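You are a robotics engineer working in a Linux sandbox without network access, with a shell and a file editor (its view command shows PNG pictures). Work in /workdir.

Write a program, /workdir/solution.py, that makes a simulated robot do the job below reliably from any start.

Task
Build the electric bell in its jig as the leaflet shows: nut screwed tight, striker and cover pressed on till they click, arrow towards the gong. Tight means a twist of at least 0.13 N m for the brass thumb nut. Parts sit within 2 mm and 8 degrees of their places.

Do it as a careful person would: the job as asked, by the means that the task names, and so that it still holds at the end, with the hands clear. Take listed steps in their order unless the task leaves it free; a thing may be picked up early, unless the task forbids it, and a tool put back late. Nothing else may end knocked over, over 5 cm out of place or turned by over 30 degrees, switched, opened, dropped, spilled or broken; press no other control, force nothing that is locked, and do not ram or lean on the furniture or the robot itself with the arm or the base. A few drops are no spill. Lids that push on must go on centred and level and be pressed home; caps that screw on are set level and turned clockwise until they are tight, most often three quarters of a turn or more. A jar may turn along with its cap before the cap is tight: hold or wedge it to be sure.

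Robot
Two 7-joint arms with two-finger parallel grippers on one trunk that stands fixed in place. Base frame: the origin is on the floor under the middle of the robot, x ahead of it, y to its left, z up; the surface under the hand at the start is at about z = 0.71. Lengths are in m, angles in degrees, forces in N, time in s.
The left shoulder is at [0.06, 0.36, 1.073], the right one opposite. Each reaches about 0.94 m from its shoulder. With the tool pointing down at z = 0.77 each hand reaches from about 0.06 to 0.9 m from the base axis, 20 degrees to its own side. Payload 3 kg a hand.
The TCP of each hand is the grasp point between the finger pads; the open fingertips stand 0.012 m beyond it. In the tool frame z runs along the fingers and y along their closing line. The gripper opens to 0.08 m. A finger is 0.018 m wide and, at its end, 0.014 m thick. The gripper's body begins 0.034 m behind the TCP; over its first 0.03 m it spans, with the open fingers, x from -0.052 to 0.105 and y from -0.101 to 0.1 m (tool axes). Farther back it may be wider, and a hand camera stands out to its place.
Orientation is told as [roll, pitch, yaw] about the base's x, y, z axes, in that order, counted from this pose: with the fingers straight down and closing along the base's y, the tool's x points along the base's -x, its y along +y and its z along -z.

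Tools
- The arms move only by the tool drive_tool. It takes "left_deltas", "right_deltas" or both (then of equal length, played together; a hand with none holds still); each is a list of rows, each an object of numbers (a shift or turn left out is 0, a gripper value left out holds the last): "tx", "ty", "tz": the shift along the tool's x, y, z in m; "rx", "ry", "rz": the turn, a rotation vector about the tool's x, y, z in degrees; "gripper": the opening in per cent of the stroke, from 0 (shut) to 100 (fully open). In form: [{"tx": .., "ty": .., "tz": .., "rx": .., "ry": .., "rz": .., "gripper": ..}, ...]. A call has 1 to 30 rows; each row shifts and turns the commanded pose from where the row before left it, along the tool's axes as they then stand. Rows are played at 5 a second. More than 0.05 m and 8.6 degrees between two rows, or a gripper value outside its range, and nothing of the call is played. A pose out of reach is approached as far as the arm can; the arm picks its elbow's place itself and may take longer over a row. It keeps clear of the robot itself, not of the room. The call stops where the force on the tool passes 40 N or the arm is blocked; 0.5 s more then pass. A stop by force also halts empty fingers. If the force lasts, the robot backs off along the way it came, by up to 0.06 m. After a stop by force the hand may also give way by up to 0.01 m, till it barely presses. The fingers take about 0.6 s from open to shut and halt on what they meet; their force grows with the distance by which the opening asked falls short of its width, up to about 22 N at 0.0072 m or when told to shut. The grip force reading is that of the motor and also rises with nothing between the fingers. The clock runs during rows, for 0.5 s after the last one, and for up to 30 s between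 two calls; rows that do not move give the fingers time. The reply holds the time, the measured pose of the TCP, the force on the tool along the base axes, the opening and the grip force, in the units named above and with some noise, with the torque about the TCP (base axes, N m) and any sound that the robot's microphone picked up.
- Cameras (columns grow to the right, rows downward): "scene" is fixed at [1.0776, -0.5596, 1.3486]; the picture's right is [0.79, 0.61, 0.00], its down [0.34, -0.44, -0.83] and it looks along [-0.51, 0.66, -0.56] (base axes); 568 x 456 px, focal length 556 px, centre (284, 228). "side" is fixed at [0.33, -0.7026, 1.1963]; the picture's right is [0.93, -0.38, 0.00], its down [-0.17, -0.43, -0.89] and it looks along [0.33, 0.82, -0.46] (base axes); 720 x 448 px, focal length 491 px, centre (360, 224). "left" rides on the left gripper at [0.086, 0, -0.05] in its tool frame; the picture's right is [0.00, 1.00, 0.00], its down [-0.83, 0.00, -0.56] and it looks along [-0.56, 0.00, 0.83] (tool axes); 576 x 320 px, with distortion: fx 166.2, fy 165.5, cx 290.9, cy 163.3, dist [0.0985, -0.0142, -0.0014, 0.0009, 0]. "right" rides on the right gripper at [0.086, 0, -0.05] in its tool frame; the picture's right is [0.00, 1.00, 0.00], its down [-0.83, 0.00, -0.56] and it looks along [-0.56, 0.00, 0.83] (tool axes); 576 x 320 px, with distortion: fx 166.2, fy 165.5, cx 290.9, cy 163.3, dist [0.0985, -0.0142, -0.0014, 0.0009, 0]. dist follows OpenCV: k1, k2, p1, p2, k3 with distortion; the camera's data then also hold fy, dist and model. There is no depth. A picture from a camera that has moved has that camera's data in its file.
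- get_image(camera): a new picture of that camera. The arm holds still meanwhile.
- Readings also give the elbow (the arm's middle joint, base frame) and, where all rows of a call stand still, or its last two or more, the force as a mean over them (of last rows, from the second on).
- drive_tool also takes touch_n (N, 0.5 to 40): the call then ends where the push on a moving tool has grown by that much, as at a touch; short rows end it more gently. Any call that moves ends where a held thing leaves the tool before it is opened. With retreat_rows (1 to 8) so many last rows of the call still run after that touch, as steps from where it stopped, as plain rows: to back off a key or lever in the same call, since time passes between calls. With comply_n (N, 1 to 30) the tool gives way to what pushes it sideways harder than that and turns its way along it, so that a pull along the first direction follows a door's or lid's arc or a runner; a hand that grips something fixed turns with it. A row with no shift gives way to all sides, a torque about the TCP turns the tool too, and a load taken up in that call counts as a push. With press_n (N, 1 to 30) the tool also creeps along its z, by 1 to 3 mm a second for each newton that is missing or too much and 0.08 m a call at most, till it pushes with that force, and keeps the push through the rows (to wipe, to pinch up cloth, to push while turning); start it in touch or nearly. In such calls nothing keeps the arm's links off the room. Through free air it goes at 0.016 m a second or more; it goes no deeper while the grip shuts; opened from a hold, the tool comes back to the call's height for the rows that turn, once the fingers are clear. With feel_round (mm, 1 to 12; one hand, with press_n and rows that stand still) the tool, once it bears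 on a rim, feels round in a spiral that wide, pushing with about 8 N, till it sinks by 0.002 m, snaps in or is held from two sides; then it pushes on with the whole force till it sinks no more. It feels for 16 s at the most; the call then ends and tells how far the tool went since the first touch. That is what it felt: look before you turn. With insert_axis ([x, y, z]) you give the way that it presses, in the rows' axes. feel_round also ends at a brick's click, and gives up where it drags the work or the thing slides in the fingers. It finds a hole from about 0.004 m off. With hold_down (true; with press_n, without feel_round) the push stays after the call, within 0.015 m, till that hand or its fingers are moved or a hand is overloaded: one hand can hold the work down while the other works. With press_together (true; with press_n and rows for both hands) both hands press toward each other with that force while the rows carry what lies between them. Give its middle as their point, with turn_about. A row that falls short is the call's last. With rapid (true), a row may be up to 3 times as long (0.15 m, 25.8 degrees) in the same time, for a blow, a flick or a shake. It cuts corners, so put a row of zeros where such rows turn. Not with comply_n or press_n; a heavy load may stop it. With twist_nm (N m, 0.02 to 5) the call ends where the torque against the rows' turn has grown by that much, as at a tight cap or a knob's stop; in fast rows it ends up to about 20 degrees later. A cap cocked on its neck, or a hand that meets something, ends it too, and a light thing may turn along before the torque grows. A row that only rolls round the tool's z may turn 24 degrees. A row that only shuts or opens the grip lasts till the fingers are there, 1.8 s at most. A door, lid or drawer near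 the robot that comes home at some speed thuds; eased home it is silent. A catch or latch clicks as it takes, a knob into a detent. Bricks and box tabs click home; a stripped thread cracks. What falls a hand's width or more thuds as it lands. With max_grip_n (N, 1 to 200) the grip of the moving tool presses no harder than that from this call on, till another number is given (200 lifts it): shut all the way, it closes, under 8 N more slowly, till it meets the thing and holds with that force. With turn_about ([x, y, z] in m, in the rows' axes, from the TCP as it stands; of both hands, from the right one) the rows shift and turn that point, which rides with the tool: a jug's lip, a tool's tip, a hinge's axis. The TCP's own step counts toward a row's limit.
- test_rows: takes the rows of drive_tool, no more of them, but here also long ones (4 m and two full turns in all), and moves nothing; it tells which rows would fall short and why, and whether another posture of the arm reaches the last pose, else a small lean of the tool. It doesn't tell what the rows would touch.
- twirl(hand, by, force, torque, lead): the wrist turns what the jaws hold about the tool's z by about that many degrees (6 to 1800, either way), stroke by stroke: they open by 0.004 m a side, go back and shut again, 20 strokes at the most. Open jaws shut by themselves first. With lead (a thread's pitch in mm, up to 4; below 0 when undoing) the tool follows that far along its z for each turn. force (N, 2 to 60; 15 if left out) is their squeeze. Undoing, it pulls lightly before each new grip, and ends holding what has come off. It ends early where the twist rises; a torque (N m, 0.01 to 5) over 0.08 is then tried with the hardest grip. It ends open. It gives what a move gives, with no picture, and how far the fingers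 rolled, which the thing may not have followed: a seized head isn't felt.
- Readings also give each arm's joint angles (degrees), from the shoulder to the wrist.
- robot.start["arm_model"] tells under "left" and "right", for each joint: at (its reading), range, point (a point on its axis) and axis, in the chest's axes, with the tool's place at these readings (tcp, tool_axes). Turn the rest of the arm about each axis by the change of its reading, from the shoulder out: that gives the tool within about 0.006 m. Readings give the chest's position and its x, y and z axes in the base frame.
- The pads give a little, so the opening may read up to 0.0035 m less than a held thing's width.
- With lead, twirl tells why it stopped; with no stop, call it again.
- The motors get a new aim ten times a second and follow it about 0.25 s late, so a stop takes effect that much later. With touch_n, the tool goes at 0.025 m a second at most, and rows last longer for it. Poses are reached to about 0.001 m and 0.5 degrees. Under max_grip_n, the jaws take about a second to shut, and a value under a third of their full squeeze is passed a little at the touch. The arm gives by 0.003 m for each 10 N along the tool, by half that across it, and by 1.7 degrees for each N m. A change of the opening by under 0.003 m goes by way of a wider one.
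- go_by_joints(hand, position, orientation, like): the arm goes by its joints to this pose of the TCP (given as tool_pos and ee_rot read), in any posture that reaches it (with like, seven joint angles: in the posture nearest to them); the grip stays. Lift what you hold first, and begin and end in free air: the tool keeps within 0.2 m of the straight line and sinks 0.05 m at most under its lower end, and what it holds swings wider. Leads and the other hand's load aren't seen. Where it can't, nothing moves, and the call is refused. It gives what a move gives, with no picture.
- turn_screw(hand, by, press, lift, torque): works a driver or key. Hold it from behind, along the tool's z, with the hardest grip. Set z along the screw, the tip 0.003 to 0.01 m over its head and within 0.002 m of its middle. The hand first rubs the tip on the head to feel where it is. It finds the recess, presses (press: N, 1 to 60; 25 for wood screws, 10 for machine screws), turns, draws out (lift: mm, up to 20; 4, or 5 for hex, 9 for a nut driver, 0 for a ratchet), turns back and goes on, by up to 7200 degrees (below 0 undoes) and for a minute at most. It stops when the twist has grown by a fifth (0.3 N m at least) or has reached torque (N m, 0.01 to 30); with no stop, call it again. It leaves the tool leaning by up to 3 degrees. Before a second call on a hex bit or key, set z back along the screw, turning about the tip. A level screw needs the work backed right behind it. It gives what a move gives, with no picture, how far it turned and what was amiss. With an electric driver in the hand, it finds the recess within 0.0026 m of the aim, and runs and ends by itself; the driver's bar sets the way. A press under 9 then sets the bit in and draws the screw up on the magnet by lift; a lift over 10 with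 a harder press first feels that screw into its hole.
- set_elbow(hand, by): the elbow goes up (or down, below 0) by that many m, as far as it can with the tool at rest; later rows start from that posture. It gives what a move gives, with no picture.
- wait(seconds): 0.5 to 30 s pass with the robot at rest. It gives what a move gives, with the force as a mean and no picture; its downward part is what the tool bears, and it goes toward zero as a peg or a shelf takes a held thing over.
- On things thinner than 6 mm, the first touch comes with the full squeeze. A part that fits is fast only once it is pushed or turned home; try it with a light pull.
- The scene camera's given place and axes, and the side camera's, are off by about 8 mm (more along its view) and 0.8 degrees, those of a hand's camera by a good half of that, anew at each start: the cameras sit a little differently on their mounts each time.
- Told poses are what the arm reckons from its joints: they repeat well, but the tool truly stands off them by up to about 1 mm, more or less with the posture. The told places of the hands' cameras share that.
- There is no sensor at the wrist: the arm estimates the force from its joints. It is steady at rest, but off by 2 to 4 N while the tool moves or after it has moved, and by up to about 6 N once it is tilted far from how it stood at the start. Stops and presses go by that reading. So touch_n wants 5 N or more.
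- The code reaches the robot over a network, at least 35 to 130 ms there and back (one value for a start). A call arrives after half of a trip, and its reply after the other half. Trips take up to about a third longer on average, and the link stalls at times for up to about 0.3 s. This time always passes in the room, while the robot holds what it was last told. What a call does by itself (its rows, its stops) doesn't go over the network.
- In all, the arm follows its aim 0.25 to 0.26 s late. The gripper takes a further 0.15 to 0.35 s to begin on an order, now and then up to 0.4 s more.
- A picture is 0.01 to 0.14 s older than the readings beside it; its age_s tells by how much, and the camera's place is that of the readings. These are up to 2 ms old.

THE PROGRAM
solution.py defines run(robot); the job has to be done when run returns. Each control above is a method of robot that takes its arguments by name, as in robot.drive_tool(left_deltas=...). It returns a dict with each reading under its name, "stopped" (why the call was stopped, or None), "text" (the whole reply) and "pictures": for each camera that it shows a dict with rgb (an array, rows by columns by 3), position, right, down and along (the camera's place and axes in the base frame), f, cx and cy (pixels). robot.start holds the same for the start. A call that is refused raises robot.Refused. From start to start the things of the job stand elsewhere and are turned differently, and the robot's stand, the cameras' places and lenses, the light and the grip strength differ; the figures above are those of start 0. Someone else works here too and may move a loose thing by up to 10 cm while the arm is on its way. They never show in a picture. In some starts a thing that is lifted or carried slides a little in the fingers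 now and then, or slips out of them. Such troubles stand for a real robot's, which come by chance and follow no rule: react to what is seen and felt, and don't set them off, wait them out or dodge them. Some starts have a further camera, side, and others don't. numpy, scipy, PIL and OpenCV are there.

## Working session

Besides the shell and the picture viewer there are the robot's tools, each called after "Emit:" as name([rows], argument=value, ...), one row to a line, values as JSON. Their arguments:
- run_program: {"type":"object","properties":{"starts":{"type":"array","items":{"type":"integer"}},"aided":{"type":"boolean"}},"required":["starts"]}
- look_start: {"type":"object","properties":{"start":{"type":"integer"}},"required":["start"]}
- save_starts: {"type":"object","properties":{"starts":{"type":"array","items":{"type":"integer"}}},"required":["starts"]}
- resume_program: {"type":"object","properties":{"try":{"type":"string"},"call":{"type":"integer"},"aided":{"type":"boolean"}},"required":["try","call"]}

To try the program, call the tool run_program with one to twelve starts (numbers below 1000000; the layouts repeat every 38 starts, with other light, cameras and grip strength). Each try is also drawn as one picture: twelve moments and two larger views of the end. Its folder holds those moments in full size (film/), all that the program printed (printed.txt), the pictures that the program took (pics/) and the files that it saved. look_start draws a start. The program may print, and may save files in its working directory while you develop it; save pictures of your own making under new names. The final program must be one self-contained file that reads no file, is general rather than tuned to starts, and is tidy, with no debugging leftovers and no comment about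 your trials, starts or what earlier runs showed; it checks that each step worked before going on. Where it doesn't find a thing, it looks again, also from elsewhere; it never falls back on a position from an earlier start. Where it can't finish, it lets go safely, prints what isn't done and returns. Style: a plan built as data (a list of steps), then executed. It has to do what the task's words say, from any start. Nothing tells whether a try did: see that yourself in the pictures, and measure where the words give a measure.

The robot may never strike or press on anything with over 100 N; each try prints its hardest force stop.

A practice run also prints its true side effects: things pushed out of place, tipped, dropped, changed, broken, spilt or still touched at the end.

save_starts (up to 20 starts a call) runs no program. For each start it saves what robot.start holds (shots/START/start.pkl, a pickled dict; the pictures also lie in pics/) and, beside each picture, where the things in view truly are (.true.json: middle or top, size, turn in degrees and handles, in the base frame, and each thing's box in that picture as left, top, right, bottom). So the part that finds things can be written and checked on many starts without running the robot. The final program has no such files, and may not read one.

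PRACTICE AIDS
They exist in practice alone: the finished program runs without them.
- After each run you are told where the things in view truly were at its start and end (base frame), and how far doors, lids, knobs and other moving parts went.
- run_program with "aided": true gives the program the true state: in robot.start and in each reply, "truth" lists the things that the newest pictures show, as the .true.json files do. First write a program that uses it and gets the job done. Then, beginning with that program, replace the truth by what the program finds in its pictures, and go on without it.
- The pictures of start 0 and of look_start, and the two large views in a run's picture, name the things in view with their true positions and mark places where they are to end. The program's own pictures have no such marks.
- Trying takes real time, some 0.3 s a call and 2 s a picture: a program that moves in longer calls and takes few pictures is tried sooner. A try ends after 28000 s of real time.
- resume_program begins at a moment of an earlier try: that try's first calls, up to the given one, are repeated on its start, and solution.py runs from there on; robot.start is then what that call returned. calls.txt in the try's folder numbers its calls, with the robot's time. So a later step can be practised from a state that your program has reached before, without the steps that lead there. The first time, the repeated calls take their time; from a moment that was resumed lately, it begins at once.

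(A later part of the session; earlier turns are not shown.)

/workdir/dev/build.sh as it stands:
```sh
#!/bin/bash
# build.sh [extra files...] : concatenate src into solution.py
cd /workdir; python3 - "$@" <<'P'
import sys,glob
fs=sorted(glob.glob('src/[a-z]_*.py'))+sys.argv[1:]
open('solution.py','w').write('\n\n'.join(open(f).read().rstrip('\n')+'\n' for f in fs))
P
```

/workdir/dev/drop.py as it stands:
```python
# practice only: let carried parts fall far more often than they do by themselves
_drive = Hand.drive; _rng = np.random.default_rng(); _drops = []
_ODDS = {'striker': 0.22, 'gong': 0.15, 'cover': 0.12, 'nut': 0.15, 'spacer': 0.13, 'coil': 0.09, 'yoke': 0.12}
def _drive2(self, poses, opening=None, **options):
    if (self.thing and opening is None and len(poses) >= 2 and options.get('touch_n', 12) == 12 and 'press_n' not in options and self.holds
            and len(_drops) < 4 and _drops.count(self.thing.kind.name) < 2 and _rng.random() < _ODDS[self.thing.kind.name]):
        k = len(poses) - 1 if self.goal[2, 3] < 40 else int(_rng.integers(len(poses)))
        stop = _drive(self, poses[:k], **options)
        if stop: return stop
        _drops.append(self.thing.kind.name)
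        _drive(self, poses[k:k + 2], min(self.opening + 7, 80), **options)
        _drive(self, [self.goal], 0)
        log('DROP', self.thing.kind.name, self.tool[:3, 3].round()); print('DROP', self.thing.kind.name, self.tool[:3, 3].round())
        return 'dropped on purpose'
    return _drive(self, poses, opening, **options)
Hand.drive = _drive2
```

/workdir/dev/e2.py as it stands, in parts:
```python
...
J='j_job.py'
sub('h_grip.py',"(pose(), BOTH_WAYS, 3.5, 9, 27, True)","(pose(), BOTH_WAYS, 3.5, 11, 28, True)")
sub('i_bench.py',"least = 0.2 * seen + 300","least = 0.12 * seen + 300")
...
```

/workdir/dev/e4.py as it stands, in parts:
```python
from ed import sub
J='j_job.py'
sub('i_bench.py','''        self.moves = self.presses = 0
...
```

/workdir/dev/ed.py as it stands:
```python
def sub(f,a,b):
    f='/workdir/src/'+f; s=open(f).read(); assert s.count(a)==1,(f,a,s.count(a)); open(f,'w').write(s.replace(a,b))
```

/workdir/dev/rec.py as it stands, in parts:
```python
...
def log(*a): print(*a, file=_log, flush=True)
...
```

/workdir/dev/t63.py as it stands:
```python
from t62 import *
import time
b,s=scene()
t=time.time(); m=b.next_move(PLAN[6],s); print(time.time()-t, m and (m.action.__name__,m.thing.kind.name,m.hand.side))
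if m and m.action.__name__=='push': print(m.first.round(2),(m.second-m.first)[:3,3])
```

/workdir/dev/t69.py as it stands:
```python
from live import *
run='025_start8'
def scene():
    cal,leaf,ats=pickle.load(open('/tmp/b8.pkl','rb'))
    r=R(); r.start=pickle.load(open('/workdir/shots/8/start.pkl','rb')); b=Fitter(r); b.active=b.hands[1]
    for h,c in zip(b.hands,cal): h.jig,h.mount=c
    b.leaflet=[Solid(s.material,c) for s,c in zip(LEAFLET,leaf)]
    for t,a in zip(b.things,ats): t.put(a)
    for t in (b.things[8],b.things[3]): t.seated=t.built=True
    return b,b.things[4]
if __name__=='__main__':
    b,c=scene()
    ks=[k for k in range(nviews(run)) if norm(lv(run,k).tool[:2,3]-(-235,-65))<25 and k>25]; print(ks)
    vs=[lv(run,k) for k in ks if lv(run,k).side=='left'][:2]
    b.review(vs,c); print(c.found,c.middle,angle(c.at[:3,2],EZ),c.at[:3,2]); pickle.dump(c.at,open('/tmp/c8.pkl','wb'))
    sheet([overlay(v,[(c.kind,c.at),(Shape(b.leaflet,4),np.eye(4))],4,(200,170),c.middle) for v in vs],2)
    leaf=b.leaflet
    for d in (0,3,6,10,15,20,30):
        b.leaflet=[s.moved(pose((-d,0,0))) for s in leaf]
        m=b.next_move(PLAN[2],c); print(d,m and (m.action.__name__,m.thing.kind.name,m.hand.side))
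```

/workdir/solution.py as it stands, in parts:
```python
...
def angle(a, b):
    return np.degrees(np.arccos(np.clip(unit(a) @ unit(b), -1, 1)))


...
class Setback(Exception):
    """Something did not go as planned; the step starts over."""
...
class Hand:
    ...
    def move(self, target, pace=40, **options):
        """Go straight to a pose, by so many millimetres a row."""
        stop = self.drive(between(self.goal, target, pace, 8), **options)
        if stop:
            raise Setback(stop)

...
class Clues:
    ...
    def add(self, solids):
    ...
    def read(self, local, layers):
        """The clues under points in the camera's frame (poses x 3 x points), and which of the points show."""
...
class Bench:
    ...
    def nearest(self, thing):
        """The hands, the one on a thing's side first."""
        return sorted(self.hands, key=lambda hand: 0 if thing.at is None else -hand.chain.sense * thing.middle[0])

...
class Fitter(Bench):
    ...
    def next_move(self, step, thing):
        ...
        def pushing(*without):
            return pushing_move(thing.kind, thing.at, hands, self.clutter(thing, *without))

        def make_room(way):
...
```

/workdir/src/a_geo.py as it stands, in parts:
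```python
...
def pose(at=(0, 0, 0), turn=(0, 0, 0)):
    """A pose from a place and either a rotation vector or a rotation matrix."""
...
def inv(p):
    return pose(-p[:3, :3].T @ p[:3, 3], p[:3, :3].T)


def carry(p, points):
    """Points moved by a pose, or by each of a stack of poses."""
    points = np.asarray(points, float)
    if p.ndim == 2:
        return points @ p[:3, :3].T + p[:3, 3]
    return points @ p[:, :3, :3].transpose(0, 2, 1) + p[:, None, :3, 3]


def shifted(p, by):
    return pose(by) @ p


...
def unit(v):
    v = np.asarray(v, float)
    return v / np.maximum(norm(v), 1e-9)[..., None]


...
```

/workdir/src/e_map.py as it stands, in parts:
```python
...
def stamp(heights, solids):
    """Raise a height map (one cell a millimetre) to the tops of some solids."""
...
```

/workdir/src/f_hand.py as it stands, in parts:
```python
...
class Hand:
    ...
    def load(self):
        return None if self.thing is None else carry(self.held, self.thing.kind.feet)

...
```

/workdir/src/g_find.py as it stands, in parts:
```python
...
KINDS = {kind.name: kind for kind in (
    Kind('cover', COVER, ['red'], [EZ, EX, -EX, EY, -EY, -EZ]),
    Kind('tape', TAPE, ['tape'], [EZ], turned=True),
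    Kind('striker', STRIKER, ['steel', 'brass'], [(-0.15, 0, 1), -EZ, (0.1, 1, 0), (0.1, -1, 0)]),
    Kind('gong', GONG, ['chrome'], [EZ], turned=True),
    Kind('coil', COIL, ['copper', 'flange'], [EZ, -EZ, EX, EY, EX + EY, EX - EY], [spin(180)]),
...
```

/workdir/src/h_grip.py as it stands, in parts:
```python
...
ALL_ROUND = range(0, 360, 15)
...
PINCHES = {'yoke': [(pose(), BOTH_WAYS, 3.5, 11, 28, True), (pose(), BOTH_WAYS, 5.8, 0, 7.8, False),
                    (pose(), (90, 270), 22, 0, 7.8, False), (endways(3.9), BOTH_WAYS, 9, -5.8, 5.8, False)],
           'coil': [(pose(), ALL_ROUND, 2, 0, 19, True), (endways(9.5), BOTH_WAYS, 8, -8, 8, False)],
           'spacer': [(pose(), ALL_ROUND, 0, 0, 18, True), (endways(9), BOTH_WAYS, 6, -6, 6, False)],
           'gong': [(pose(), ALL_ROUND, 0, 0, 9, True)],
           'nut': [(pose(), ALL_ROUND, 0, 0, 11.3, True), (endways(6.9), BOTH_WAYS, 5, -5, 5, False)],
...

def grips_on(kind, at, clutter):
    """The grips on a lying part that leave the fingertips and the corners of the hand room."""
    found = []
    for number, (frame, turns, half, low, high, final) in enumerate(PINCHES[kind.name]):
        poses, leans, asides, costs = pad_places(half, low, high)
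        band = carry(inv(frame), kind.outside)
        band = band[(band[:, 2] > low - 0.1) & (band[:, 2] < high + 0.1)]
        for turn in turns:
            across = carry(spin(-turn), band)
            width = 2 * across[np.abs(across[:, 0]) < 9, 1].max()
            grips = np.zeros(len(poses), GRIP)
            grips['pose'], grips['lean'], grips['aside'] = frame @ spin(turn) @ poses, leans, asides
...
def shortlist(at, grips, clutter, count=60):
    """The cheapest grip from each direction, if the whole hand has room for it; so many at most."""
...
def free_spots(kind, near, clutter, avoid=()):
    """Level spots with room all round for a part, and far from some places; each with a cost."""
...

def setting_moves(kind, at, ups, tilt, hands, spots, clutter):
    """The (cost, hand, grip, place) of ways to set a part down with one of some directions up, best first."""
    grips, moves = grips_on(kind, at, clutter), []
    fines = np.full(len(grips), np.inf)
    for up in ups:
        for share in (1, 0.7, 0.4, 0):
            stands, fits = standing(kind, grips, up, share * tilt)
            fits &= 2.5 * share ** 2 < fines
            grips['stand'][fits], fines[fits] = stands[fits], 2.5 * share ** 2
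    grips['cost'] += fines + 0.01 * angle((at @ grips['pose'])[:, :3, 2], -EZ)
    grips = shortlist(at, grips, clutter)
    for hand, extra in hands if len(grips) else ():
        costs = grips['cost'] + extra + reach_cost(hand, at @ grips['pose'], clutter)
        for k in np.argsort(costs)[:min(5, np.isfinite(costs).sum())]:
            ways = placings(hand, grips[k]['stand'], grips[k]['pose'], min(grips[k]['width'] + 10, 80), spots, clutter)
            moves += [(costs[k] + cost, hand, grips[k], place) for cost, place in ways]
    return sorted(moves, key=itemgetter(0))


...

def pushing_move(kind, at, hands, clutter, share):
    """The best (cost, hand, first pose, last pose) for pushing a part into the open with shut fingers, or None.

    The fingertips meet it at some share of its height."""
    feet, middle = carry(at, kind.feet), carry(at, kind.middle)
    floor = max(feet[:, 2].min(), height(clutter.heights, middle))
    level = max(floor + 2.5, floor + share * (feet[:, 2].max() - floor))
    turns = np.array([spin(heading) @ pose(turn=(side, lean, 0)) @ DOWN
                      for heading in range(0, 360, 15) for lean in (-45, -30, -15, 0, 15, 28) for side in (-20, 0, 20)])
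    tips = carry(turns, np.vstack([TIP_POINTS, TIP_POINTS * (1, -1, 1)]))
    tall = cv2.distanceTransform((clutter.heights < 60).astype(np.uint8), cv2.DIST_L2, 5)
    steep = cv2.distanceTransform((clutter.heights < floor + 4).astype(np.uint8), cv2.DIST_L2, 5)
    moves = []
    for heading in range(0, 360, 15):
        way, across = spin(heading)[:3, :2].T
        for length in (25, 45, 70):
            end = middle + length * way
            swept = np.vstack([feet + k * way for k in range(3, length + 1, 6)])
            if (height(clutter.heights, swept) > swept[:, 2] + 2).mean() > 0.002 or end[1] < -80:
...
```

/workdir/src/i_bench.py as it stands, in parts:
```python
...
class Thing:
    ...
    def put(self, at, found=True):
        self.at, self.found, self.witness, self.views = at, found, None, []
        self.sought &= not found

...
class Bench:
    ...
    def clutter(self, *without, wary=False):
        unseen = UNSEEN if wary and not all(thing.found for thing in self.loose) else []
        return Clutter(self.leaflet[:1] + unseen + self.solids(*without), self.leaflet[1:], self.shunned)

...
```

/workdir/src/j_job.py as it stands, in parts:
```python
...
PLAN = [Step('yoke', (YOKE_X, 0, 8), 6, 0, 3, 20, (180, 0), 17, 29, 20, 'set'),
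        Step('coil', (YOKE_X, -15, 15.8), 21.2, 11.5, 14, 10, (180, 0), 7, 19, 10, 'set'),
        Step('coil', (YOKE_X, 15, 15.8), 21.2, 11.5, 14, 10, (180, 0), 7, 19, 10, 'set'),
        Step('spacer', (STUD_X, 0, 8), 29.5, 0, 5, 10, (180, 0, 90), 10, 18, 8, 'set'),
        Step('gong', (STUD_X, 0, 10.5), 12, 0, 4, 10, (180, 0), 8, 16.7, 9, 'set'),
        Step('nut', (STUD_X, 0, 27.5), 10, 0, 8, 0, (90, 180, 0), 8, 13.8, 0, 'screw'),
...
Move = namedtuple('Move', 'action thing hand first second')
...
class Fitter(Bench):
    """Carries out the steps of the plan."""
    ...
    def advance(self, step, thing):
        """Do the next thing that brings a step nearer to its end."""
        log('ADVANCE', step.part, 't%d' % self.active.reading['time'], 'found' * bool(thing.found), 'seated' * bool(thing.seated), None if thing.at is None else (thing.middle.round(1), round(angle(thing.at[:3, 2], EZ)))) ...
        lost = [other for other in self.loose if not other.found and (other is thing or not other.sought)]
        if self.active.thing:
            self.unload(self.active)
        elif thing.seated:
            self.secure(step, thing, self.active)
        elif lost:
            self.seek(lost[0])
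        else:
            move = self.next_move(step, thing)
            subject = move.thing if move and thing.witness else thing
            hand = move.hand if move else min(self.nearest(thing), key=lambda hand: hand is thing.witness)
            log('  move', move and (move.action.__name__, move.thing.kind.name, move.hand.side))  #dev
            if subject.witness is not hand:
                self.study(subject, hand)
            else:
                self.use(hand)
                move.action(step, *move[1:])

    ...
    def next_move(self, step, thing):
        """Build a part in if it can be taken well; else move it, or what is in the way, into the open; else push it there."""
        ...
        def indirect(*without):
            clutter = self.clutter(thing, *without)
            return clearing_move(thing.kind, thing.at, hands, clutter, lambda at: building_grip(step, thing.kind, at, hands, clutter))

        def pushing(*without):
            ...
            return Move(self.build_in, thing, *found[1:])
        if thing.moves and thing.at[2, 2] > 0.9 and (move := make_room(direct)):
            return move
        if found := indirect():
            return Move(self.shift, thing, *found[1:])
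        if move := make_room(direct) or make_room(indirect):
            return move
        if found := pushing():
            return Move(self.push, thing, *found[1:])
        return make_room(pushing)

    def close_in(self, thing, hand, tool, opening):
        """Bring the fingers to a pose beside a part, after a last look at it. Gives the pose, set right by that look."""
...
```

```bash
cd /workdir/dev; cp /tmp/h_grip_old.py ../src/h_grip.py; python3 - <<'P'
from ed import sub
sub('j_job.py','''            clutter = self.clutter(thing, *without)
            return pushing_move(thing.kind, thing.at, hands, clutter, 0) or pushing_move(thing.kind, thing.at, hands, clutter, 0.65)
''','''            return pushing_move(thing.kind, thing.at, hands, self.clutter(thing, *without))
''')
sub('h_grip.py',"    tall = cv2.distanceTransform((clutter.heights < 60)","    tall = cv2.distanceTransform((stamp(clutter.heights.copy(), clutter.overhangs) < 60)")
sub('h_grip.py','def grips_on(kind, at, clutter):','def grips_on(kind, at, clutter, pinches=None):')
sub('h_grip.py','in enumerate(PINCHES[kind.name]):','in enumerate(pinches or PINCHES[kind.name]):')
sub('h_grip.py','def setting_moves(kind, at, ups, tilt, hands, spots, clutter):','def setting_moves(kind, at, ups, tilt, hands, spots, clutter, pinches=None):')
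sub('h_grip.py','grips, moves = grips_on(kind, at, clutter), []','grips, moves = grips_on(kind, at, clutter, pinches), []')
sub('h_grip.py','''def pushing_move(''','''def rough_move(kind, at, hands, clutter):
    """The best (cost, hand, grip, place) for moving a small part as it lies, pinched across its middle from any side, or None."""
    middle = carry(at, kind.middle)
    pinches = [(inv(at) @ pose(middle), ALL_ROUND, 2, -5, 9, False)]
    moves = kind.radius < 20 and setting_moves(kind, at, [at[2, :3]], 8, hands, free_spots(kind, middle, clutter), clutter, pinches)
    return moves[0] if moves else None


def pushing_move(''')
sub('j_job.py','''            return Move(self.push, thing, *found[1:])
''','''            return Move(self.push, thing, *found[1:])
        if found := rough_move(thing.kind, thing.at, hands, self.clutter(thing)):
            return Move(self.shift, thing, *found[1:])
''')
P
cat > t70.py <<'P'
from t69 import *
b,c=scene(); at=pickle.load(open('/tmp/c8.pkl','rb'))
print({k:round(v.radius,1) for k,v in KINDS.items()})
def chain(t,at,k):
    out=[]
    for _ in range(6):
        t.put(at); m=b.next_move(PLAN[k],t)
        if m and m.action.__name__=='push' and m.thing is t:
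            way=(m.second-m.first)[:3,3]; at=shifted(at,way-3*unit(way)); out.append(('push',way.round().tolist(),m.first[2,3].round()))
        else: out.append(m and (m.action.__name__,m.thing.kind.name,m.hand.side,[float(m.first[k]) for k in ('width','gap','turn','lean','aside')])); break
    return out
if __name__=='__main__':
    print(chain(c,at,2))
    g=grips_on(c.kind,at,b.clutter(c),[(inv(at) @ pose(carry(at,c.kind.middle)), ALL_ROUND, 2, -5, 9, False)]); print(len(g),set(g['turn'].tolist()))
    print(len(shortlist(at,g,b.clutter(c))))
P
time python3 t70.py; python3 t63.py
```

```text
{'cover': np.float64(50.8), 'tape': np.float64(46.2), 'striker': np.float64(44.5), 'gong': np.float64(30.1), 'coil': np.float64(16.8), 'nut': np.float64(12.1), 'spacer': np.float64(12.7), 'yoke': np.float64(27.7)}
[('shift', 'coil', 'left', [29.66139953839696, 8.0, 15.0, 25.0, 3.0])]
196 {0, 105, 300, 45, 270, 15, 120, 60, 285, 30}
2
1.3467307090759277 ('push', 'striker', 'left')
[[  -0.85   -0.26   -0.45 -248.34]
 [  -0.23    0.97   -0.12   85.94]
 [   0.47    0.     -0.88   17.19]
 [   0.      0.      0.      1.  ]] [73.  0.  0.]
real	0m17.620s
user	0m27.822s
sys	0m1.385s
```

```bash
cd /workdir/dev; python3 - <<'P'
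from ed import sub
sub('j_job.py','''            subject = move.thing if move and thing.witness else thing
            hand = move.hand if move else min(self.nearest(thing), key=lambda hand: hand is thing.witness)
''','''            if thing.witness and not move:
                raise Setback('there is no way to get at the %s' % step.part)
            subject = move.thing if thing.witness else thing
            hand = move.hand if move else self.nearest(thing)[len(self.troubles[step]) % 2]
''')
P
cat >> drop.py <<'P'
_next = Fitter.next_move; _rough = set()
def _next2(self, step, thing):
    if thing.witness and abs(thing.at[2, 2]) < 0.5 and thing not in _rough and _ROUGH:
        found = rough_move(thing.kind, thing.at, [(thing.witness, 0)], self.clutter(thing))
        _rough.add(thing)
        if found:
            print('ROUGH', thing.kind.name); log('ROUGH', thing.kind.name, angle((thing.at @ found[2]['pose'])[:3, 1], thing.at[:3, 2]))
            return Move(self.shift, thing, *found[1:])
    return _next(self, step, thing)
_ROUGH = True
Fitter.next_move = _next2
P
sed -i 's/len(_drops) < 4/len(_drops) < 5/; s/_ODDS = .*/_ODDS = {"striker": 0.25, "gong": 0.12, "cover": 0.2, "nut": 0.15, "spacer": 0.12, "coil": 0.06, "yoke": 0.1}/' drop.py
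cd ..; dev/build.sh dev/rec.py dev/wrap.py dev/drop.py; python3 -c "
import ast;ast.parse(open('solution.py').read())"
```

```text
(no output)
```

Emit:
run_program(starts=[8,2,19,21,24,29,33,7], aided=true)

```text
start 8: the program ran to its end; ended at 1054 s after 478 calls; force stops 0; side effects: none; picture: runs/026_start8/film.png
truly, at the start (base frame, m): iron yoke middle [0.359, 0.15, 0.739], turned 110.0 degrees; bell coil middle [0.315, 0.257, 0.722], turned -86.0 degrees; bell coil middle [0.529, 0.157, 0.734], turned 83.0 degrees; white gong spacer middle [0.362, 0.089, 0.734], turned 95.0 degrees; chrome gong middle [0.45, -0.121, 0.733], turned -134.0 degrees; brass thumb nut middle [0.519, -0.027, 0.732], turned -113.0 degrees; bell striker middle [0.483, 0.23, 0.737], turned 151.0 degrees; red bell cover middle [0.56, 0.066, 0.743], turned 139.0 degrees; wound coil middle [0.798, -0.076, 0.937], turned -90.0 degrees; tape strip middle [0.71, -0.079, 0.8], turned -87.0 degrees; tape strip middle [0.708, -0.153, 0.8], turned -85.0 degrees; tape strip middle [0.709, -0.063, 0.8], turned -87.0 degrees; wound coil middle [0.798, -0.176, 0.937], turned -90.0 degrees; tape strip middle [0.71, -0.05, 0.8], turned -86.0 degrees; tape strip middle [0.707, -0.175, 0.8], turned -85.0 degrees; tape strip length middle [0.722, -0.078, 0.8], turned to -0.1 degrees (shut 0.0, open 110.0)
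truly, at the end (base frame, m): iron yoke middle [0.435, 0.051, 0.747], turned -90.0 degrees; bell coil middle [0.45, 0.051, 0.75], turned -90.0 degrees; bell coil middle [0.42, 0.051, 0.75], turned -90.0 degrees; white gong spacer middle [0.436, -0.014, 0.742], turned -16.0 degrees; chrome gong middle [0.436, -0.013, 0.744], turned -118.0 degrees; brass thumb nut middle [0.436, -0.014, 0.759], turned 18.0 degrees; bell striker middle [0.435, 0.044, 0.764], turned -90.0 degrees; red bell cover middle [0.436, 0.061, 0.757], turned -90.0 degrees; bell leaflet middle [0.43, 0.511, 0.843], turned -87.0 degrees; taped coil middle [0.08, 0.81, 0.757], turned -43.0 degrees; taped coil middle [0.035, 0.805, 0.757], turned 57.0 degrees
truly, parts that move: tape strip length turns from 0 (shut) to 110 (open) degrees: -0.1 at the start, -0.1 to -0.1 on the way, -0.1 at the end; turret handle turns from 0 (shut) to 180 (open) degrees: 0 at the start, 0 to 0 on the way, 0 at the end; tape strip length turns from 0 (shut) to 110 (open) degrees: -0.1 at the start, -0.1 to -0.1 on the way, -0.1 at the end; tape strip length turns from 0 (shut) to 110 (open) degrees: -0.1 at the start, -0.1 to -0.1 on the way, -0.1 at the end; tape strip length turns from 0 (shut) to 110 (open) degrees: 0.1 at the start, 0.1 to 0.1 on the way, 0.1 at the end; tape strip length turns from 0 (shut) to 110 (open) degrees: -0.1 at the start, -0.1 to -0.1 on the way, -0.1 at the end; tape strip length turns from 0 (shut) to 110 (open) degrees: -0.1 at the start, -0.1 to -0.1 on the way, -0.1 at the end; tape strip length turns from 0 (shut) to 110 (open) degrees: -0.1 at the start, -0.1 to -0.1 on the way, -0.1 at the end
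DROP yoke [-127.  -76.   68.]
yoke: dropped on purpose
DROP yoke [-31.   0.  45.]
ROUGH coil
coil: no clear way for the right hand
DROP gong [35.  0. 40.]
gong: dropped on purpose
DROP nut [50. 84. 59.]
nut: dropped on purpose
DROP striker [-191.   81.   31.]
striker: dropped on purpose
The bell is built.
real 2037 cpu 248 MB 309

start 2: the program ran to its end; ended at 2625 s after 983 calls; force stops 0; side effects: none; picture: runs/026_start2/film.png
truly, at the start (base frame, m): iron yoke middle [0.52, 0.241, 0.724], turned 162.0 degrees; bell coil middle [0.548, 0.08, 0.734], turned 131.0 degrees; bell coil middle [0.689, 0.312, 0.734], turned 24.0 degrees; white gong spacer middle [0.769, -0.022, 0.719], turned 156.0 degrees; chrome gong middle [0.557, -0.208, 0.718], turned 96.0 degrees; brass thumb nut middle [0.565, -0.111, 0.732], turned -132.0 degrees; bell striker middle [0.75, 0.228, 0.725], turned 118.0 degrees; red bell cover middle [0.733, 0.119, 0.748], turned 84.0 degrees; bell leaflet middle [0.625, 0.568, 0.843], turned -90.0 degrees; tape strip middle [0.907, -0.125, 0.8], turned -85.0 degrees; tape strip middle [0.908, -0.103, 0.8], turned -85.0 degrees; black bell base middle [0.635, 0.073, 0.747], turned -90.0 degrees; tape strip length middle [0.92, -0.124, 0.8], turned to -0.1 degrees (shut 0.0, open 110.0); tape strip length middle [0.92, -0.102, 0.8], turned to -0.1 degrees (shut 0.0, open 110.0); wound coil middle [0.998, -0.126, 0.937], turned -90.0 degrees; bell board middle [0.635, 0.073, 0.724], turned -90.0 degrees
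truly, at the end (base frame, m): iron yoke middle [0.635, 0.103, 0.747], turned 90.0 degrees; bell coil middle [0.62, 0.103, 0.75], turned 90.0 degrees; bell coil middle [0.649, 0.103, 0.75], turned 90.0 degrees; white gong spacer middle [0.635, 0.037, 0.742], turned 93.0 degrees; chrome gong middle [0.634, 0.038, 0.744], turned 125.0 degrees; brass thumb nut middle [0.635, 0.037, 0.765], turned -37.0 degrees; bell striker middle [0.75, 0.228, 0.725], turned 118.0 degrees; red bell cover middle [0.733, 0.119, 0.748], turned 84.0 degrees; taped coil middle [0.14, 0.85, 0.757], turned -80.0 degrees
truly, parts that move: tape strip length turns from 0 (shut) to 110 (open) degrees: -0.1 at the start, -0.1 to -0.1 on the way, -0.1 at the end; tape strip length turns from 0 (shut) to 110 (open) degrees: -0.1 at the start, -0.1 to -0.1 on the way, -0.1 at the end; tape strip length turns from 0 (shut) to 110 (open) degrees: -0.1 at the start, -0.1 to -0.1 on the way, -0.1 at the end; tape strip length turns from 0 (shut) to 110 (open) degrees: 0.1 at the start, 0.1 to 0.1 on the way, 0.1 at the end; tape strip length turns from 0 (shut) to 110 (open) degrees: -0.1 at the start, -0.1 to -0.1 on the way, -0.1 at the end; tape strip length turns from 0 (shut) to 110 (open) degrees: -0.1 at the start, -0.1 to 0.1 on the way, -0.1 at the end; tape strip length turns from 0 (shut) to 110 (open) degrees: 0 at the start, 0 to 0 on the way, 0 at the end; turret clamp lever turns from 0 (shut) to 55 (open) degrees: -0 at the start, -0 to -0 on the way, -0 at the end
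gong: the gong is not where it was
DROP nut [36. -0. 85.]
nut: dropped on purpose
nut: the nut is not in its seat
ROUGH nut
DROP nut [36. -1. 57.]
gong: stopped in row 3 (left hand): the held thing left the tool; the commanded pose is now the measured one
gong: the gong was not found
spacer: the spacer is not in its seat
spacer: the spacer was not found
Not done: spacer, gong, nut, striker, cover
real 4023 cpu 971 MB 329

start 19: the program ran to its end; ended at 1339 s after 556 calls; force stops 0; side effects: none; picture: runs/026_start19/film.png
truly, at the start (base frame, m): iron yoke middle [0.473, 0.012, 0.735], turned -114.0 degrees; bell coil middle [0.757, -0.11, 0.723], turned 38.0 degrees; bell coil middle [0.618, 0.272, 0.734], turned -95.0 degrees; white gong spacer middle [0.579, -0.294, 0.719], turned 11.0 degrees; chrome gong middle [0.677, -0.281, 0.718], turned -15.0 degrees; brass thumb nut middle [0.546, -0.136, 0.732], turned 104.0 degrees; bell striker middle [0.714, 0.163, 0.716], turned 100.0 degrees; red bell cover middle [0.71, -0.021, 0.743], turned 144.0 degrees; bell leaflet middle [0.587, 0.515, 0.843], turned -91.0 degrees; wound coil middle [0.948, 0.224, 0.937], turned -90.0 degrees; wound coil middle [0.948, -0.276, 0.937], turned -90.0 degrees; wound coil middle [0.948, -0.176, 0.937], turned -90.0 degrees; brown scrap box middle [0.853, 0.406, 0.78], turned -86.0 degrees; black bell base middle [0.585, 0.023, 0.747], turned -90.0 degrees; started masking tape roll middle [0.813, -0.128, 0.714], turned -103.0 degrees; turret clamp lever middle [0.972, 0.32, 0.914], turned to -0.0 degrees (shut 0.0, open 55.0)
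truly, at the end (base frame, m): iron yoke middle [0.585, 0.052, 0.747], turned -89.0 degrees; bell coil middle [0.599, 0.053, 0.75], turned 91.0 degrees; bell coil middle [0.569, 0.052, 0.75], turned 91.0 degrees; white gong spacer middle [0.585, -0.013, 0.742], turned 90.0 degrees; chrome gong middle [0.585, -0.013, 0.744], turned 11.0 degrees; brass thumb nut middle [0.585, -0.013, 0.759], turned 80.0 degrees; bell striker middle [0.584, 0.045, 0.764], turned -91.0 degrees; red bell cover middle [0.585, 0.062, 0.757], turned -90.0 degrees; taped coil middle [0.23, 0.81, 0.757], turned -43.0 degrees; taped coil middle [0.185, 0.805, 0.757], turned 57.0 degrees; taped coil middle [0.14, 0.81, 0.757], turned 18.0 degrees; taped coil middle [0.205, 0.845, 0.757], turned -36.0 degrees; taped coil middle [0.09, 0.8, 0.757], turned -80.0 degrees; taped coil middle [0.16, 0.85, 0.757], turned -73.0 degrees
truly, parts that move: turret clamp lever turns from 0 (shut) to 55 (open) degrees: -0 at the start, -0 to -0 on the way, -0 at the end; tape strip length turns from 0 (shut) to 110 (open) degrees: -0.1 at the start, -0.1 to -0.1 on the way, -0.1 at the end; tape strip length turns from 0 (shut) to 110 (open) degrees: -0.1 at the start, -0.1 to -0.1 on the way, -0.1 at the end; tape strip length turns from 0 (shut) to 110 (open) degrees: -0.1 at the start, -0.1 to -0.1 on the way, -0.1 at the end; tape strip length turns from 0 (shut) to 110 (open) degrees: -0.1 at the start, -0.1 to -0.1 on the way, -0.1 at the end; tape strip length turns from 0 (shut) to 110 (open) degrees: -0.1 at the start, -0.1 to -0.1 on the way, -0.1 at the end; tape strip length turns from 0 (shut) to 110 (open) degrees: -0.1 at the start, -0.1 to -0.1 on the way, -0.1 at the end; tape strip length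 turns from 0 (shut) to 110 (open) degrees: -0.1 at the start, -0.1 to -0.1 on the way, -0.1 at the end
yoke: stopped in row 3 (left hand): the held thing left the tool; the commanded pose is now the measured one
yoke: stopped in row 16 (right hand): the held thing left the tool; the commanded pose is now the measured one
coil: no clear way for the left hand
coil: the coil has slid too far in the fingers
DROP coil [-67.  13.  86.]
coil: dropped on purpose
coil: the coil is not in its seat
coil: something has come between the hand and the coil
coil: stopped in row 25 (right hand): the held thing left the tool; the commanded pose is now the measured one
The bell is built.
real 2392 cpu 358 MB 309

start 21: the program ran to its end; ended at 994 s after 450 calls; force stops 0; side effects: none; picture: runs/026_start21/film.png
truly, at the start (base frame, m): iron yoke middle [0.45, 0.155, 0.739], turned 179.0 degrees; bell coil middle [0.658, 0.146, 0.719], turned 136.0 degrees; bell coil middle [0.582, 0.138, 0.734], turned -87.0 degrees; white gong spacer middle [0.59, -0.209, 0.734], turned 19.0 degrees; chrome gong middle [0.651, -0.044, 0.728], turned -39.0 degrees; brass thumb nut middle [0.621, 0.062, 0.732], turned 157.0 degrees; bell striker middle [0.459, -0.023, 0.731], turned -88.0 degrees; red bell cover middle [0.486, -0.319, 0.733], turned 87.0 degrees; bell leaflet middle [0.531, 0.454, 0.843], turned -90.0 degrees; black bell base middle [0.535, -0.027, 0.747], turned -90.0 degrees; bell board middle [0.535, -0.027, 0.724], turned -90.0 degrees; started masking tape roll middle [0.726, -0.166, 0.714], turned -90.0 degrees; tape strip middle [0.81, -0.129, 0.8], turned -87.0 degrees; tape strip middle [0.809, -0.113, 0.8], turned -87.0 degrees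; tape strip middle [0.81, -0.1, 0.8], turned -86.0 degrees; tape strip middle [0.807, -0.085, 0.8], turned -86.0 degrees
truly, at the end (base frame, m): iron yoke middle [0.535, 0.002, 0.747], turned -89.0 degrees; bell coil middle [0.52, 0.002, 0.75], turned 91.0 degrees; bell coil middle [0.55, 0.002, 0.75], turned -88.0 degrees; white gong spacer middle [0.535, -0.063, 0.742], turned -80.0 degrees; chrome gong middle [0.535, -0.063, 0.744], turned 47.0 degrees; brass thumb nut middle [0.535, -0.063, 0.759], turned 117.0 degrees; bell striker middle [0.535, -0.005, 0.764], turned -90.0 degrees; red bell cover middle [0.535, 0.012, 0.757], turned -90.0 degrees; taped coil middle [0.18, 0.76, 0.757], turned -43.0 degrees; taped coil middle [0.135, 0.755, 0.757], turned 57.0 degrees; taped coil middle [0.155, 0.795, 0.757], turned -36.0 degrees; taped coil middle [0.09, 0.76, 0.757], turned 18.0 degrees; taped coil middle [0.11, 0.8, 0.757], turned -73.0 degrees; taped coil middle [0.04, 0.75, 0.757], turned -80.0 degrees; taped coil middle [0.055, 0.795, 0.757], turned -56.0 degrees; taped coil middle [0.08, 0.84, 0.757], turned 41.0 degrees
truly, parts that move: tape strip length turns from 0 (shut) to 110 (open) degrees: -0.1 at the start, -0.1 to -0.1 on the way, -0.1 at the end; tape strip length turns from 0 (shut) to 110 (open) degrees: -0.1 at the start, -0.1 to -0.1 on the way, -0.1 at the end; tape strip length turns from 0 (shut) to 110 (open) degrees: -0.1 at the start, -0.1 to -0.1 on the way, -0.1 at the end; tape strip length turns from 0 (shut) to 110 (open) degrees: -0.1 at the start, -0.1 to -0.1 on the way, -0.1 at the end; tape strip length turns from 0 (shut) to 110 (open) degrees: 0.1 at the start, 0.1 to 0.1 on the way, 0.1 at the end; tape strip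 length turns from 0 (shut) to 110 (open) degrees: -0 at the start, -0 to -0 on the way, -0 at the end; tape strip length turns from 0 (shut) to 110 (open) degrees: -0.1 at the start, -0.1 to -0.1 on the way, -0.1 at the end; tape strip length turns from 0 (shut) to 110 (open) degrees: -0.1 at the start, -0.1 to -0.1 on the way, -0.1 at the end
DROP yoke [-30.  -0.  43.]
yoke: dropped on purpose
coil: the coil is not where it was
DROP coil [-167.   46.   69.]
coil: dropped on purpose
DROP spacer [118.  30.  85.]
spacer: dropped on purpose
DROP cover [292. -49.  57.]
cover: dropped on purpose
The bell is built.
real 1854 cpu 238 MB 309

start 24: the program ran to its end; ended at 1825 s after 718 calls; force stops 0; side effects: bell coil on the floor; picture: runs/026_start24/film.png
truly, at the start (base frame, m): iron yoke middle [0.621, 0.196, 0.724], turned 144.0 degrees; bell coil middle [0.367, 0.279, 0.719], turned -171.0 degrees; bell coil middle [0.367, 0.322, 0.719], turned -77.0 degrees; white gong spacer middle [0.508, -0.211, 0.719], turned -23.0 degrees; chrome gong middle [0.379, -0.044, 0.731], turned 101.0 degrees; brass thumb nut middle [0.361, 0.124, 0.717], turned -35.0 degrees; bell striker middle [0.579, 0.074, 0.725], turned -5.0 degrees; red bell cover middle [0.434, -0.189, 0.746], turned 158.0 degrees; wound coil middle [0.848, -0.126, 0.937], turned -90.0 degrees; wound coil middle [0.848, -0.226, 0.937], turned -90.0 degrees; wound coil middle [0.848, -0.026, 0.937], turned -90.0 degrees; tape strip middle [0.757, -0.125, 0.8], turned -85.0 degrees; tape strip middle [0.758, -0.103, 0.8], turned -85.0 degrees; tape strip length middle [0.77, -0.124, 0.8], turned to -0.1 degrees (shut 0.0, open 110.0); tape strip length middle [0.77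, -0.102, 0.8], turned to -0.1 degrees (shut 0.0, open 110.0); tape strip length middle [0.782, -0.123, 0.8], turned to 0.1 degrees (shut 0.0, open 110.0)
truly, at the end (base frame, m): iron yoke middle [0.485, 0.102, 0.747], turned 90.0 degrees; bell coil middle [0.391, -0.012, 0.013], turned -45.0 degrees; bell coil middle [0.367, 0.322, 0.719], turned -77.0 degrees; white gong spacer middle [0.508, -0.211, 0.719], turned -23.0 degrees; chrome gong middle [0.379, -0.044, 0.731], turned 101.0 degrees; brass thumb nut middle [0.361, 0.124, 0.717], turned -35.0 degrees; bell striker middle [0.579, 0.074, 0.725], turned -5.0 degrees; red bell cover middle [0.434, -0.189, 0.746], turned 158.0 degrees; bell leaflet middle [0.487, 0.566, 0.843], turned -91.0 degrees; taped coil middle [0.13, 0.86, 0.757], turned -43.0 degrees; taped coil middle [0.085, 0.855, 0.757], turned 57.0 degrees
truly, parts that move: tape strip length turns from 0 (shut) to 110 (open) degrees: -0.1 at the start, -0.1 to -0.1 on the way, -0.1 at the end; tape strip length turns from 0 (shut) to 110 (open) degrees: -0.1 at the start, -0.1 to -0.1 on the way, -0.1 at the end; tape strip length turns from 0 (shut) to 110 (open) degrees: 0.1 at the start, 0.1 to 0.1 on the way, 0.1 at the end; tape strip length turns from 0 (shut) to 110 (open) degrees: -0.1 at the start, -0.1 to -0.1 on the way, -0.1 at the end; tape strip length turns from 0 (shut) to 110 (open) degrees: 0.1 at the start, 0.1 to 0.1 on the way, 0.1 at the end; tape strip length turns from 0 (shut) to 110 (open) degrees: -0 at the start, -0 to -0 on the way, -0 at the end; tape strip end turns from 0 (shut) to 110 (open) degrees: -0 at the start, -0 to -0 on the way, -0 at the end; turret clamp lever turns from 0 (shut) to 55 (open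) degrees: -0 at the start, -0 to -0 on the way, -0 at the end
DROP coil [-206. -115.   44.]
coil: dropped on purpose
coil: the coil was not found
Not done: coil, coil, spacer, gong, nut, striker, cover
real 2894 cpu 642 MB 323

start 29: the program ran to its end; ended at 989 s after 459 calls; force stops 0; side effects: none; picture: runs/026_start29/film.png
truly, at the start (base frame, m): iron yoke middle [0.666, 0.051, 0.724], turned -69.0 degrees; bell coil middle [0.548, 0.149, 0.734], turned -69.0 degrees; bell coil middle [0.658, 0.141, 0.722], turned 77.0 degrees; white gong spacer middle [0.517, -0.297, 0.734], turned 177.0 degrees; chrome gong middle [0.446, -0.137, 0.733], turned -18.0 degrees; brass thumb nut middle [0.453, -0.318, 0.732], turned 158.0 degrees; bell striker middle [0.436, -0.034, 0.725], turned -148.0 degrees; red bell cover middle [0.664, -0.31, 0.743], turned 124.0 degrees; bell leaflet middle [0.519, 0.41, 0.843], turned -89.0 degrees; black bell base middle [0.535, -0.077, 0.747], turned -90.0 degrees; bell board middle [0.535, -0.077, 0.724], turned -90.0 degrees; tape strip middle [0.808, -0.253, 0.8], turned -85.0 degrees; started masking tape roll middle [0.726, -0.216, 0.714], turned -90.0 degrees; tape strip length middle [0.831, -0.273, 0.8], turned to 0.1 degrees (shut 0.0, open 110.0); wound coil middle [0.898, -0.276, 0.937], turned -90.0 degrees; tape strip length middle [0.843, -0.272, 0.8], turned to 0.0 degrees (shut 0.0, open 110.0)
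truly, at the end (base frame, m): iron yoke middle [0.535, -0.047, 0.747], turned -90.0 degrees; bell coil middle [0.52, -0.047, 0.75], turned -90.0 degrees; bell coil middle [0.55, -0.047, 0.75], turned -90.0 degrees; white gong spacer middle [0.535, -0.112, 0.742], turned -159.0 degrees; chrome gong middle [0.535, -0.112, 0.744], turned -73.0 degrees; brass thumb nut middle [0.535, -0.112, 0.759], turned -109.0 degrees; bell striker middle [0.536, -0.054, 0.764], turned -88.0 degrees; red bell cover middle [0.535, -0.037, 0.757], turned -90.0 degrees; taped coil middle [0.18, 0.71, 0.757], turned -43.0 degrees; taped coil middle [0.135, 0.705, 0.757], turned 57.0 degrees; taped coil middle [0.155, 0.745, 0.757], turned -36.0 degrees; taped coil middle [0.09, 0.71, 0.757], turned 18.0 degrees; taped coil middle [0.11, 0.75, 0.757], turned -73.0 degrees
truly, parts that move: tape strip length turns from 0 (shut) to 110 (open) degrees: 0.1 at the start, 0.1 to 0.1 on the way, 0.1 at the end; tape strip length turns from 0 (shut) to 110 (open) degrees: 0 at the start, 0 to 0 on the way, 0 at the end; tape strip length turns from 0 (shut) to 110 (open) degrees: 0.1 at the start, -0.1 to 0.1 on the way, -0.1 at the end; tape strip end turns from 0 (shut) to 110 (open) degrees: -0 at the start, -0 to -0 on the way, -0 at the end; tape strip end turns from 0 (shut) to 110 (open) degrees: -0 at the start, -0 to -0 on the way, -0 at the end; tape strip end turns from 0 (shut) to 110 (open) degrees: -0 at the start, -0 to -0 on the way, -0 at the end; tape strip length turns from 0 (shut) to 110 (open) degrees: 0 at the start, 0 to 0 on the way, 0 at the end; turret clamp lever turns from 0 (shut) to 55 (open) degrees: -0 at the start, -0 to -0 on the way, -0 at the end
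ROUGH coil
coil: no clear way for the right hand
DROP gong [ 60. -89.  36.]
gong: dropped on purpose
DROP nut [37. -0. 57.]
nut: dropped on purpose
nut: stopped in row 3 (right hand): the held thing left the tool; the commanded pose is now the measured one
DROP striker [-56.  -0.  85.]
striker: dropped on purpose
striker: the striker is not in its seat
DROP striker [-58.  -0.  64.]
The bell is built.
real 1850 cpu 231 MB 304

start 33: the program ran to its end; ended at 859 s after 383 calls; force stops 0; side effects: none; picture: runs/026_start33/film.png
truly, at the start (base frame, m): iron yoke middle [0.723, 0.143, 0.724], turned 64.0 degrees; bell coil middle [0.534, 0.322, 0.734], turned -50.0 degrees; bell coil middle [0.544, 0.248, 0.734], turned 83.0 degrees; white gong spacer middle [0.515, -0.084, 0.734], turned 121.0 degrees; chrome gong middle [0.685, -0.199, 0.726], turned -94.0 degrees; brass thumb nut middle [0.643, -0.096, 0.732], turned 36.0 degrees; bell striker middle [0.693, 0.298, 0.725], turned 14.0 degrees; red bell cover middle [0.707, -0.035, 0.742], turned -3.0 degrees; started masking tape roll middle [0.776, -0.066, 0.714], turned -90.0 degrees; wound coil middle [0.948, -0.126, 0.937], turned -90.0 degrees; tape strip length middle [0.872, -0.028, 0.8], turned to -0.1 degrees (shut 0.0, open 110.0); wound coil middle [0.948, -0.226, 0.937], turned -90.0 degrees; wound coil middle [0.948, -0.026, 0.937], turned -90.0 degrees; tape strip middle [0.859, 0.044, 0.8], turned -86.0 degrees; black bell base middle [0.585, 0.073, 0.747], turned -90.0 degrees; bell board middle [0.585, 0.073, 0.724], turned -90.0 degrees
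truly, at the end (base frame, m): iron yoke middle [0.585, 0.102, 0.747], turned 90.0 degrees; bell coil middle [0.57, 0.102, 0.75], turned -89.0 degrees; bell coil middle [0.599, 0.102, 0.75], turned 90.0 degrees; white gong spacer middle [0.585, 0.037, 0.742], turned 130.0 degrees; chrome gong middle [0.585, 0.037, 0.744], turned 79.0 degrees; brass thumb nut middle [0.585, 0.037, 0.759], turned 23.0 degrees; bell striker middle [0.585, 0.095, 0.764], turned -91.0 degrees; red bell cover middle [0.585, 0.112, 0.757], turned -90.0 degrees; taped coil middle [0.23, 0.86, 0.757], turned -43.0 degrees; taped coil middle [0.185, 0.855, 0.757], turned 57.0 degrees; taped coil middle [0.14, 0.86, 0.757], turned 18.0 degrees; taped coil middle [0.205, 0.895, 0.757], turned -36.0 degrees; taped coil middle [0.09, 0.85, 0.757], turned -80.0 degrees; bell leaflet middle [0.575, 0.568, 0.843], turned -90.0 degrees
truly, parts that move: tape strip length turns from 0 (shut) to 110 (open) degrees: -0.1 at the start, -0.1 to -0.1 on the way, -0.1 at the end; tape strip length turns from 0 (shut) to 110 (open) degrees: -0.1 at the start, -0.1 to -0.1 on the way, -0.1 at the end; tape strip length turns from 0 (shut) to 110 (open) degrees: -0.1 at the start, -0.1 to -0.1 on the way, -0.1 at the end; tape strip end turns from 0 (shut) to 110 (open) degrees: -0 at the start, -0 to 61.6 on the way, -0 at the end; tape strip end turns from 0 (shut) to 110 (open) degrees: -0 at the start, -0 to -0 on the way, -0 at the end; tape strip end turns from 0 (shut) to 110 (open) degrees: -0 at the start, -0 to -0 on the way, -0 at the end; tape strip end turns from 0 (shut) to 110 (open) degrees: -0 at the start, -0 to -0 on the way, -0 at the end; tape strip length turns from 0 (shut) to 110 (open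) degrees: -0.1 at the start, -0.1 to -0.1 on the way, -0.1 at the end
DROP coil [-137.   20.   37.]
coil: dropped on purpose
DROP cover [108. 123.  65.]
cover: dropped on purpose
DROP cover [-43.   0. 100.]
The bell is built.
real 1638 cpu 193 MB 303

start 7: the program ran to its end; ended at 1506 s after 626 calls; force stops 0; side effects: none; picture: runs/026_start7/film.png
truly, at the start (base frame, m): iron yoke middle [0.716, 0.177, 0.715], turned 25.0 degrees; bell coil middle [0.568, 0.088, 0.734], turned 103.0 degrees; bell coil middle [0.622, 0.196, 0.734], turned -61.0 degrees; white gong spacer middle [0.552, -0.335, 0.718], turned -33.0 degrees; chrome gong middle [0.689, -0.261, 0.728], turned -28.0 degrees; brass thumb nut middle [0.528, -0.216, 0.732], turned -134.0 degrees; bell striker middle [0.664, 0.1, 0.726], turned -5.0 degrees; red bell cover middle [0.677, -0.165, 0.748], turned -174.0 degrees; black bell base middle [0.585, -0.027, 0.747], turned -90.0 degrees; tape strip middle [0.858, -0.203, 0.8], turned -85.0 degrees; bell board middle [0.585, -0.027, 0.724], turned -90.0 degrees; started masking tape roll middle [0.776, -0.166, 0.714], turned -90.0 degrees; bell leaflet middle [0.594, 0.452, 0.843], turned -91.0 degrees; tape strip length middle [0.87, -0.202, 0.8], turned to -0.1 degrees (shut 0.0, open 110.0); tape strip length middle [0.882, -0.201, 0.8], turned to 0.1 degrees (shut 0.0, open 110.0); tape strip length middle [0.894, -0.2, 0.8], turned to -0.0 degrees (shut 0.0, open 110.0)
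truly, at the end (base frame, m): iron yoke middle [0.585, 0.002, 0.747], turned -90.0 degrees; bell coil middle [0.6, 0.002, 0.75], turned 90.0 degrees; bell coil middle [0.571, 0.002, 0.75], turned -90.0 degrees; white gong spacer middle [0.585, -0.063, 0.742], turned -105.0 degrees; chrome gong middle [0.586, -0.063, 0.744], turned 90.0 degrees; brass thumb nut middle [0.586, -0.063, 0.759], turned 171.0 degrees; bell striker middle [0.585, -0.005, 0.764], turned -90.0 degrees; red bell cover middle [0.586, 0.012, 0.757], turned -90.0 degrees; taped coil middle [0.23, 0.76, 0.757], turned -43.0 degrees; taped coil middle [0.185, 0.755, 0.757], turned 57.0 degrees; taped coil middle [0.14, 0.76, 0.757], turned 18.0 degrees; taped coil middle [0.205, 0.795, 0.757], turned -36.0 degrees; taped coil middle [0.16, 0.8, 0.757], turned -73.0 degrees; taped coil middle [0.09, 0.75, 0.757], turned -80.0 degrees; taped coil middle [0.105, 0.795, 0.757], turned -56.0 degrees; taped coil middle [0.13, 0.84, 0.757], turned 41.0 degrees
truly, parts that move: tape strip length turns from 0 (shut) to 110 (open) degrees: -0.1 at the start, -0.1 to -0.1 on the way, -0.1 at the end; tape strip length turns from 0 (shut) to 110 (open) degrees: 0.1 at the start, 0.1 to 0.1 on the way, 0.1 at the end; tape strip length turns from 0 (shut) to 110 (open) degrees: -0 at the start, -0 to -0 on the way, -0 at the end; tape strip length turns from 0 (shut) to 110 (open) degrees: -0.1 at the start, -0.1 to -0.1 on the way, -0.1 at the end; tape strip length turns from 0 (shut) to 110 (open) degrees: -0.1 at the start, -0.1 to -0.1 on the way, -0.1 at the end; tape strip length turns from 0 (shut) to 110 (open) degrees: -0.1 at the start, -0.1 to -0.1 on the way, -0.1 at the end; tape strip length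 turns from 0 (shut) to 110 (open) degrees: -0.1 at the start, -0.1 to -0.1 on the way, -0.1 at the end; tape strip length turns from 0 (shut) to 110 (open) degrees: 0.1 at the start, 0.1 to 0.1 on the way, 0.1 at the end
DROP yoke [-206.  135.   12.]
yoke: dropped on purpose
yoke: there is no room to set the yoke down
DROP yoke [130. -16.  34.]
ROUGH spacer
DROP spacer [141. -11.  60.]
spacer: dropped on purpose
DROP nut [190. -57.  59.]
nut: dropped on purpose
DROP nut [190. -57.  59.]
The bell is built.
real 2670 cpu 404 MB 303
```

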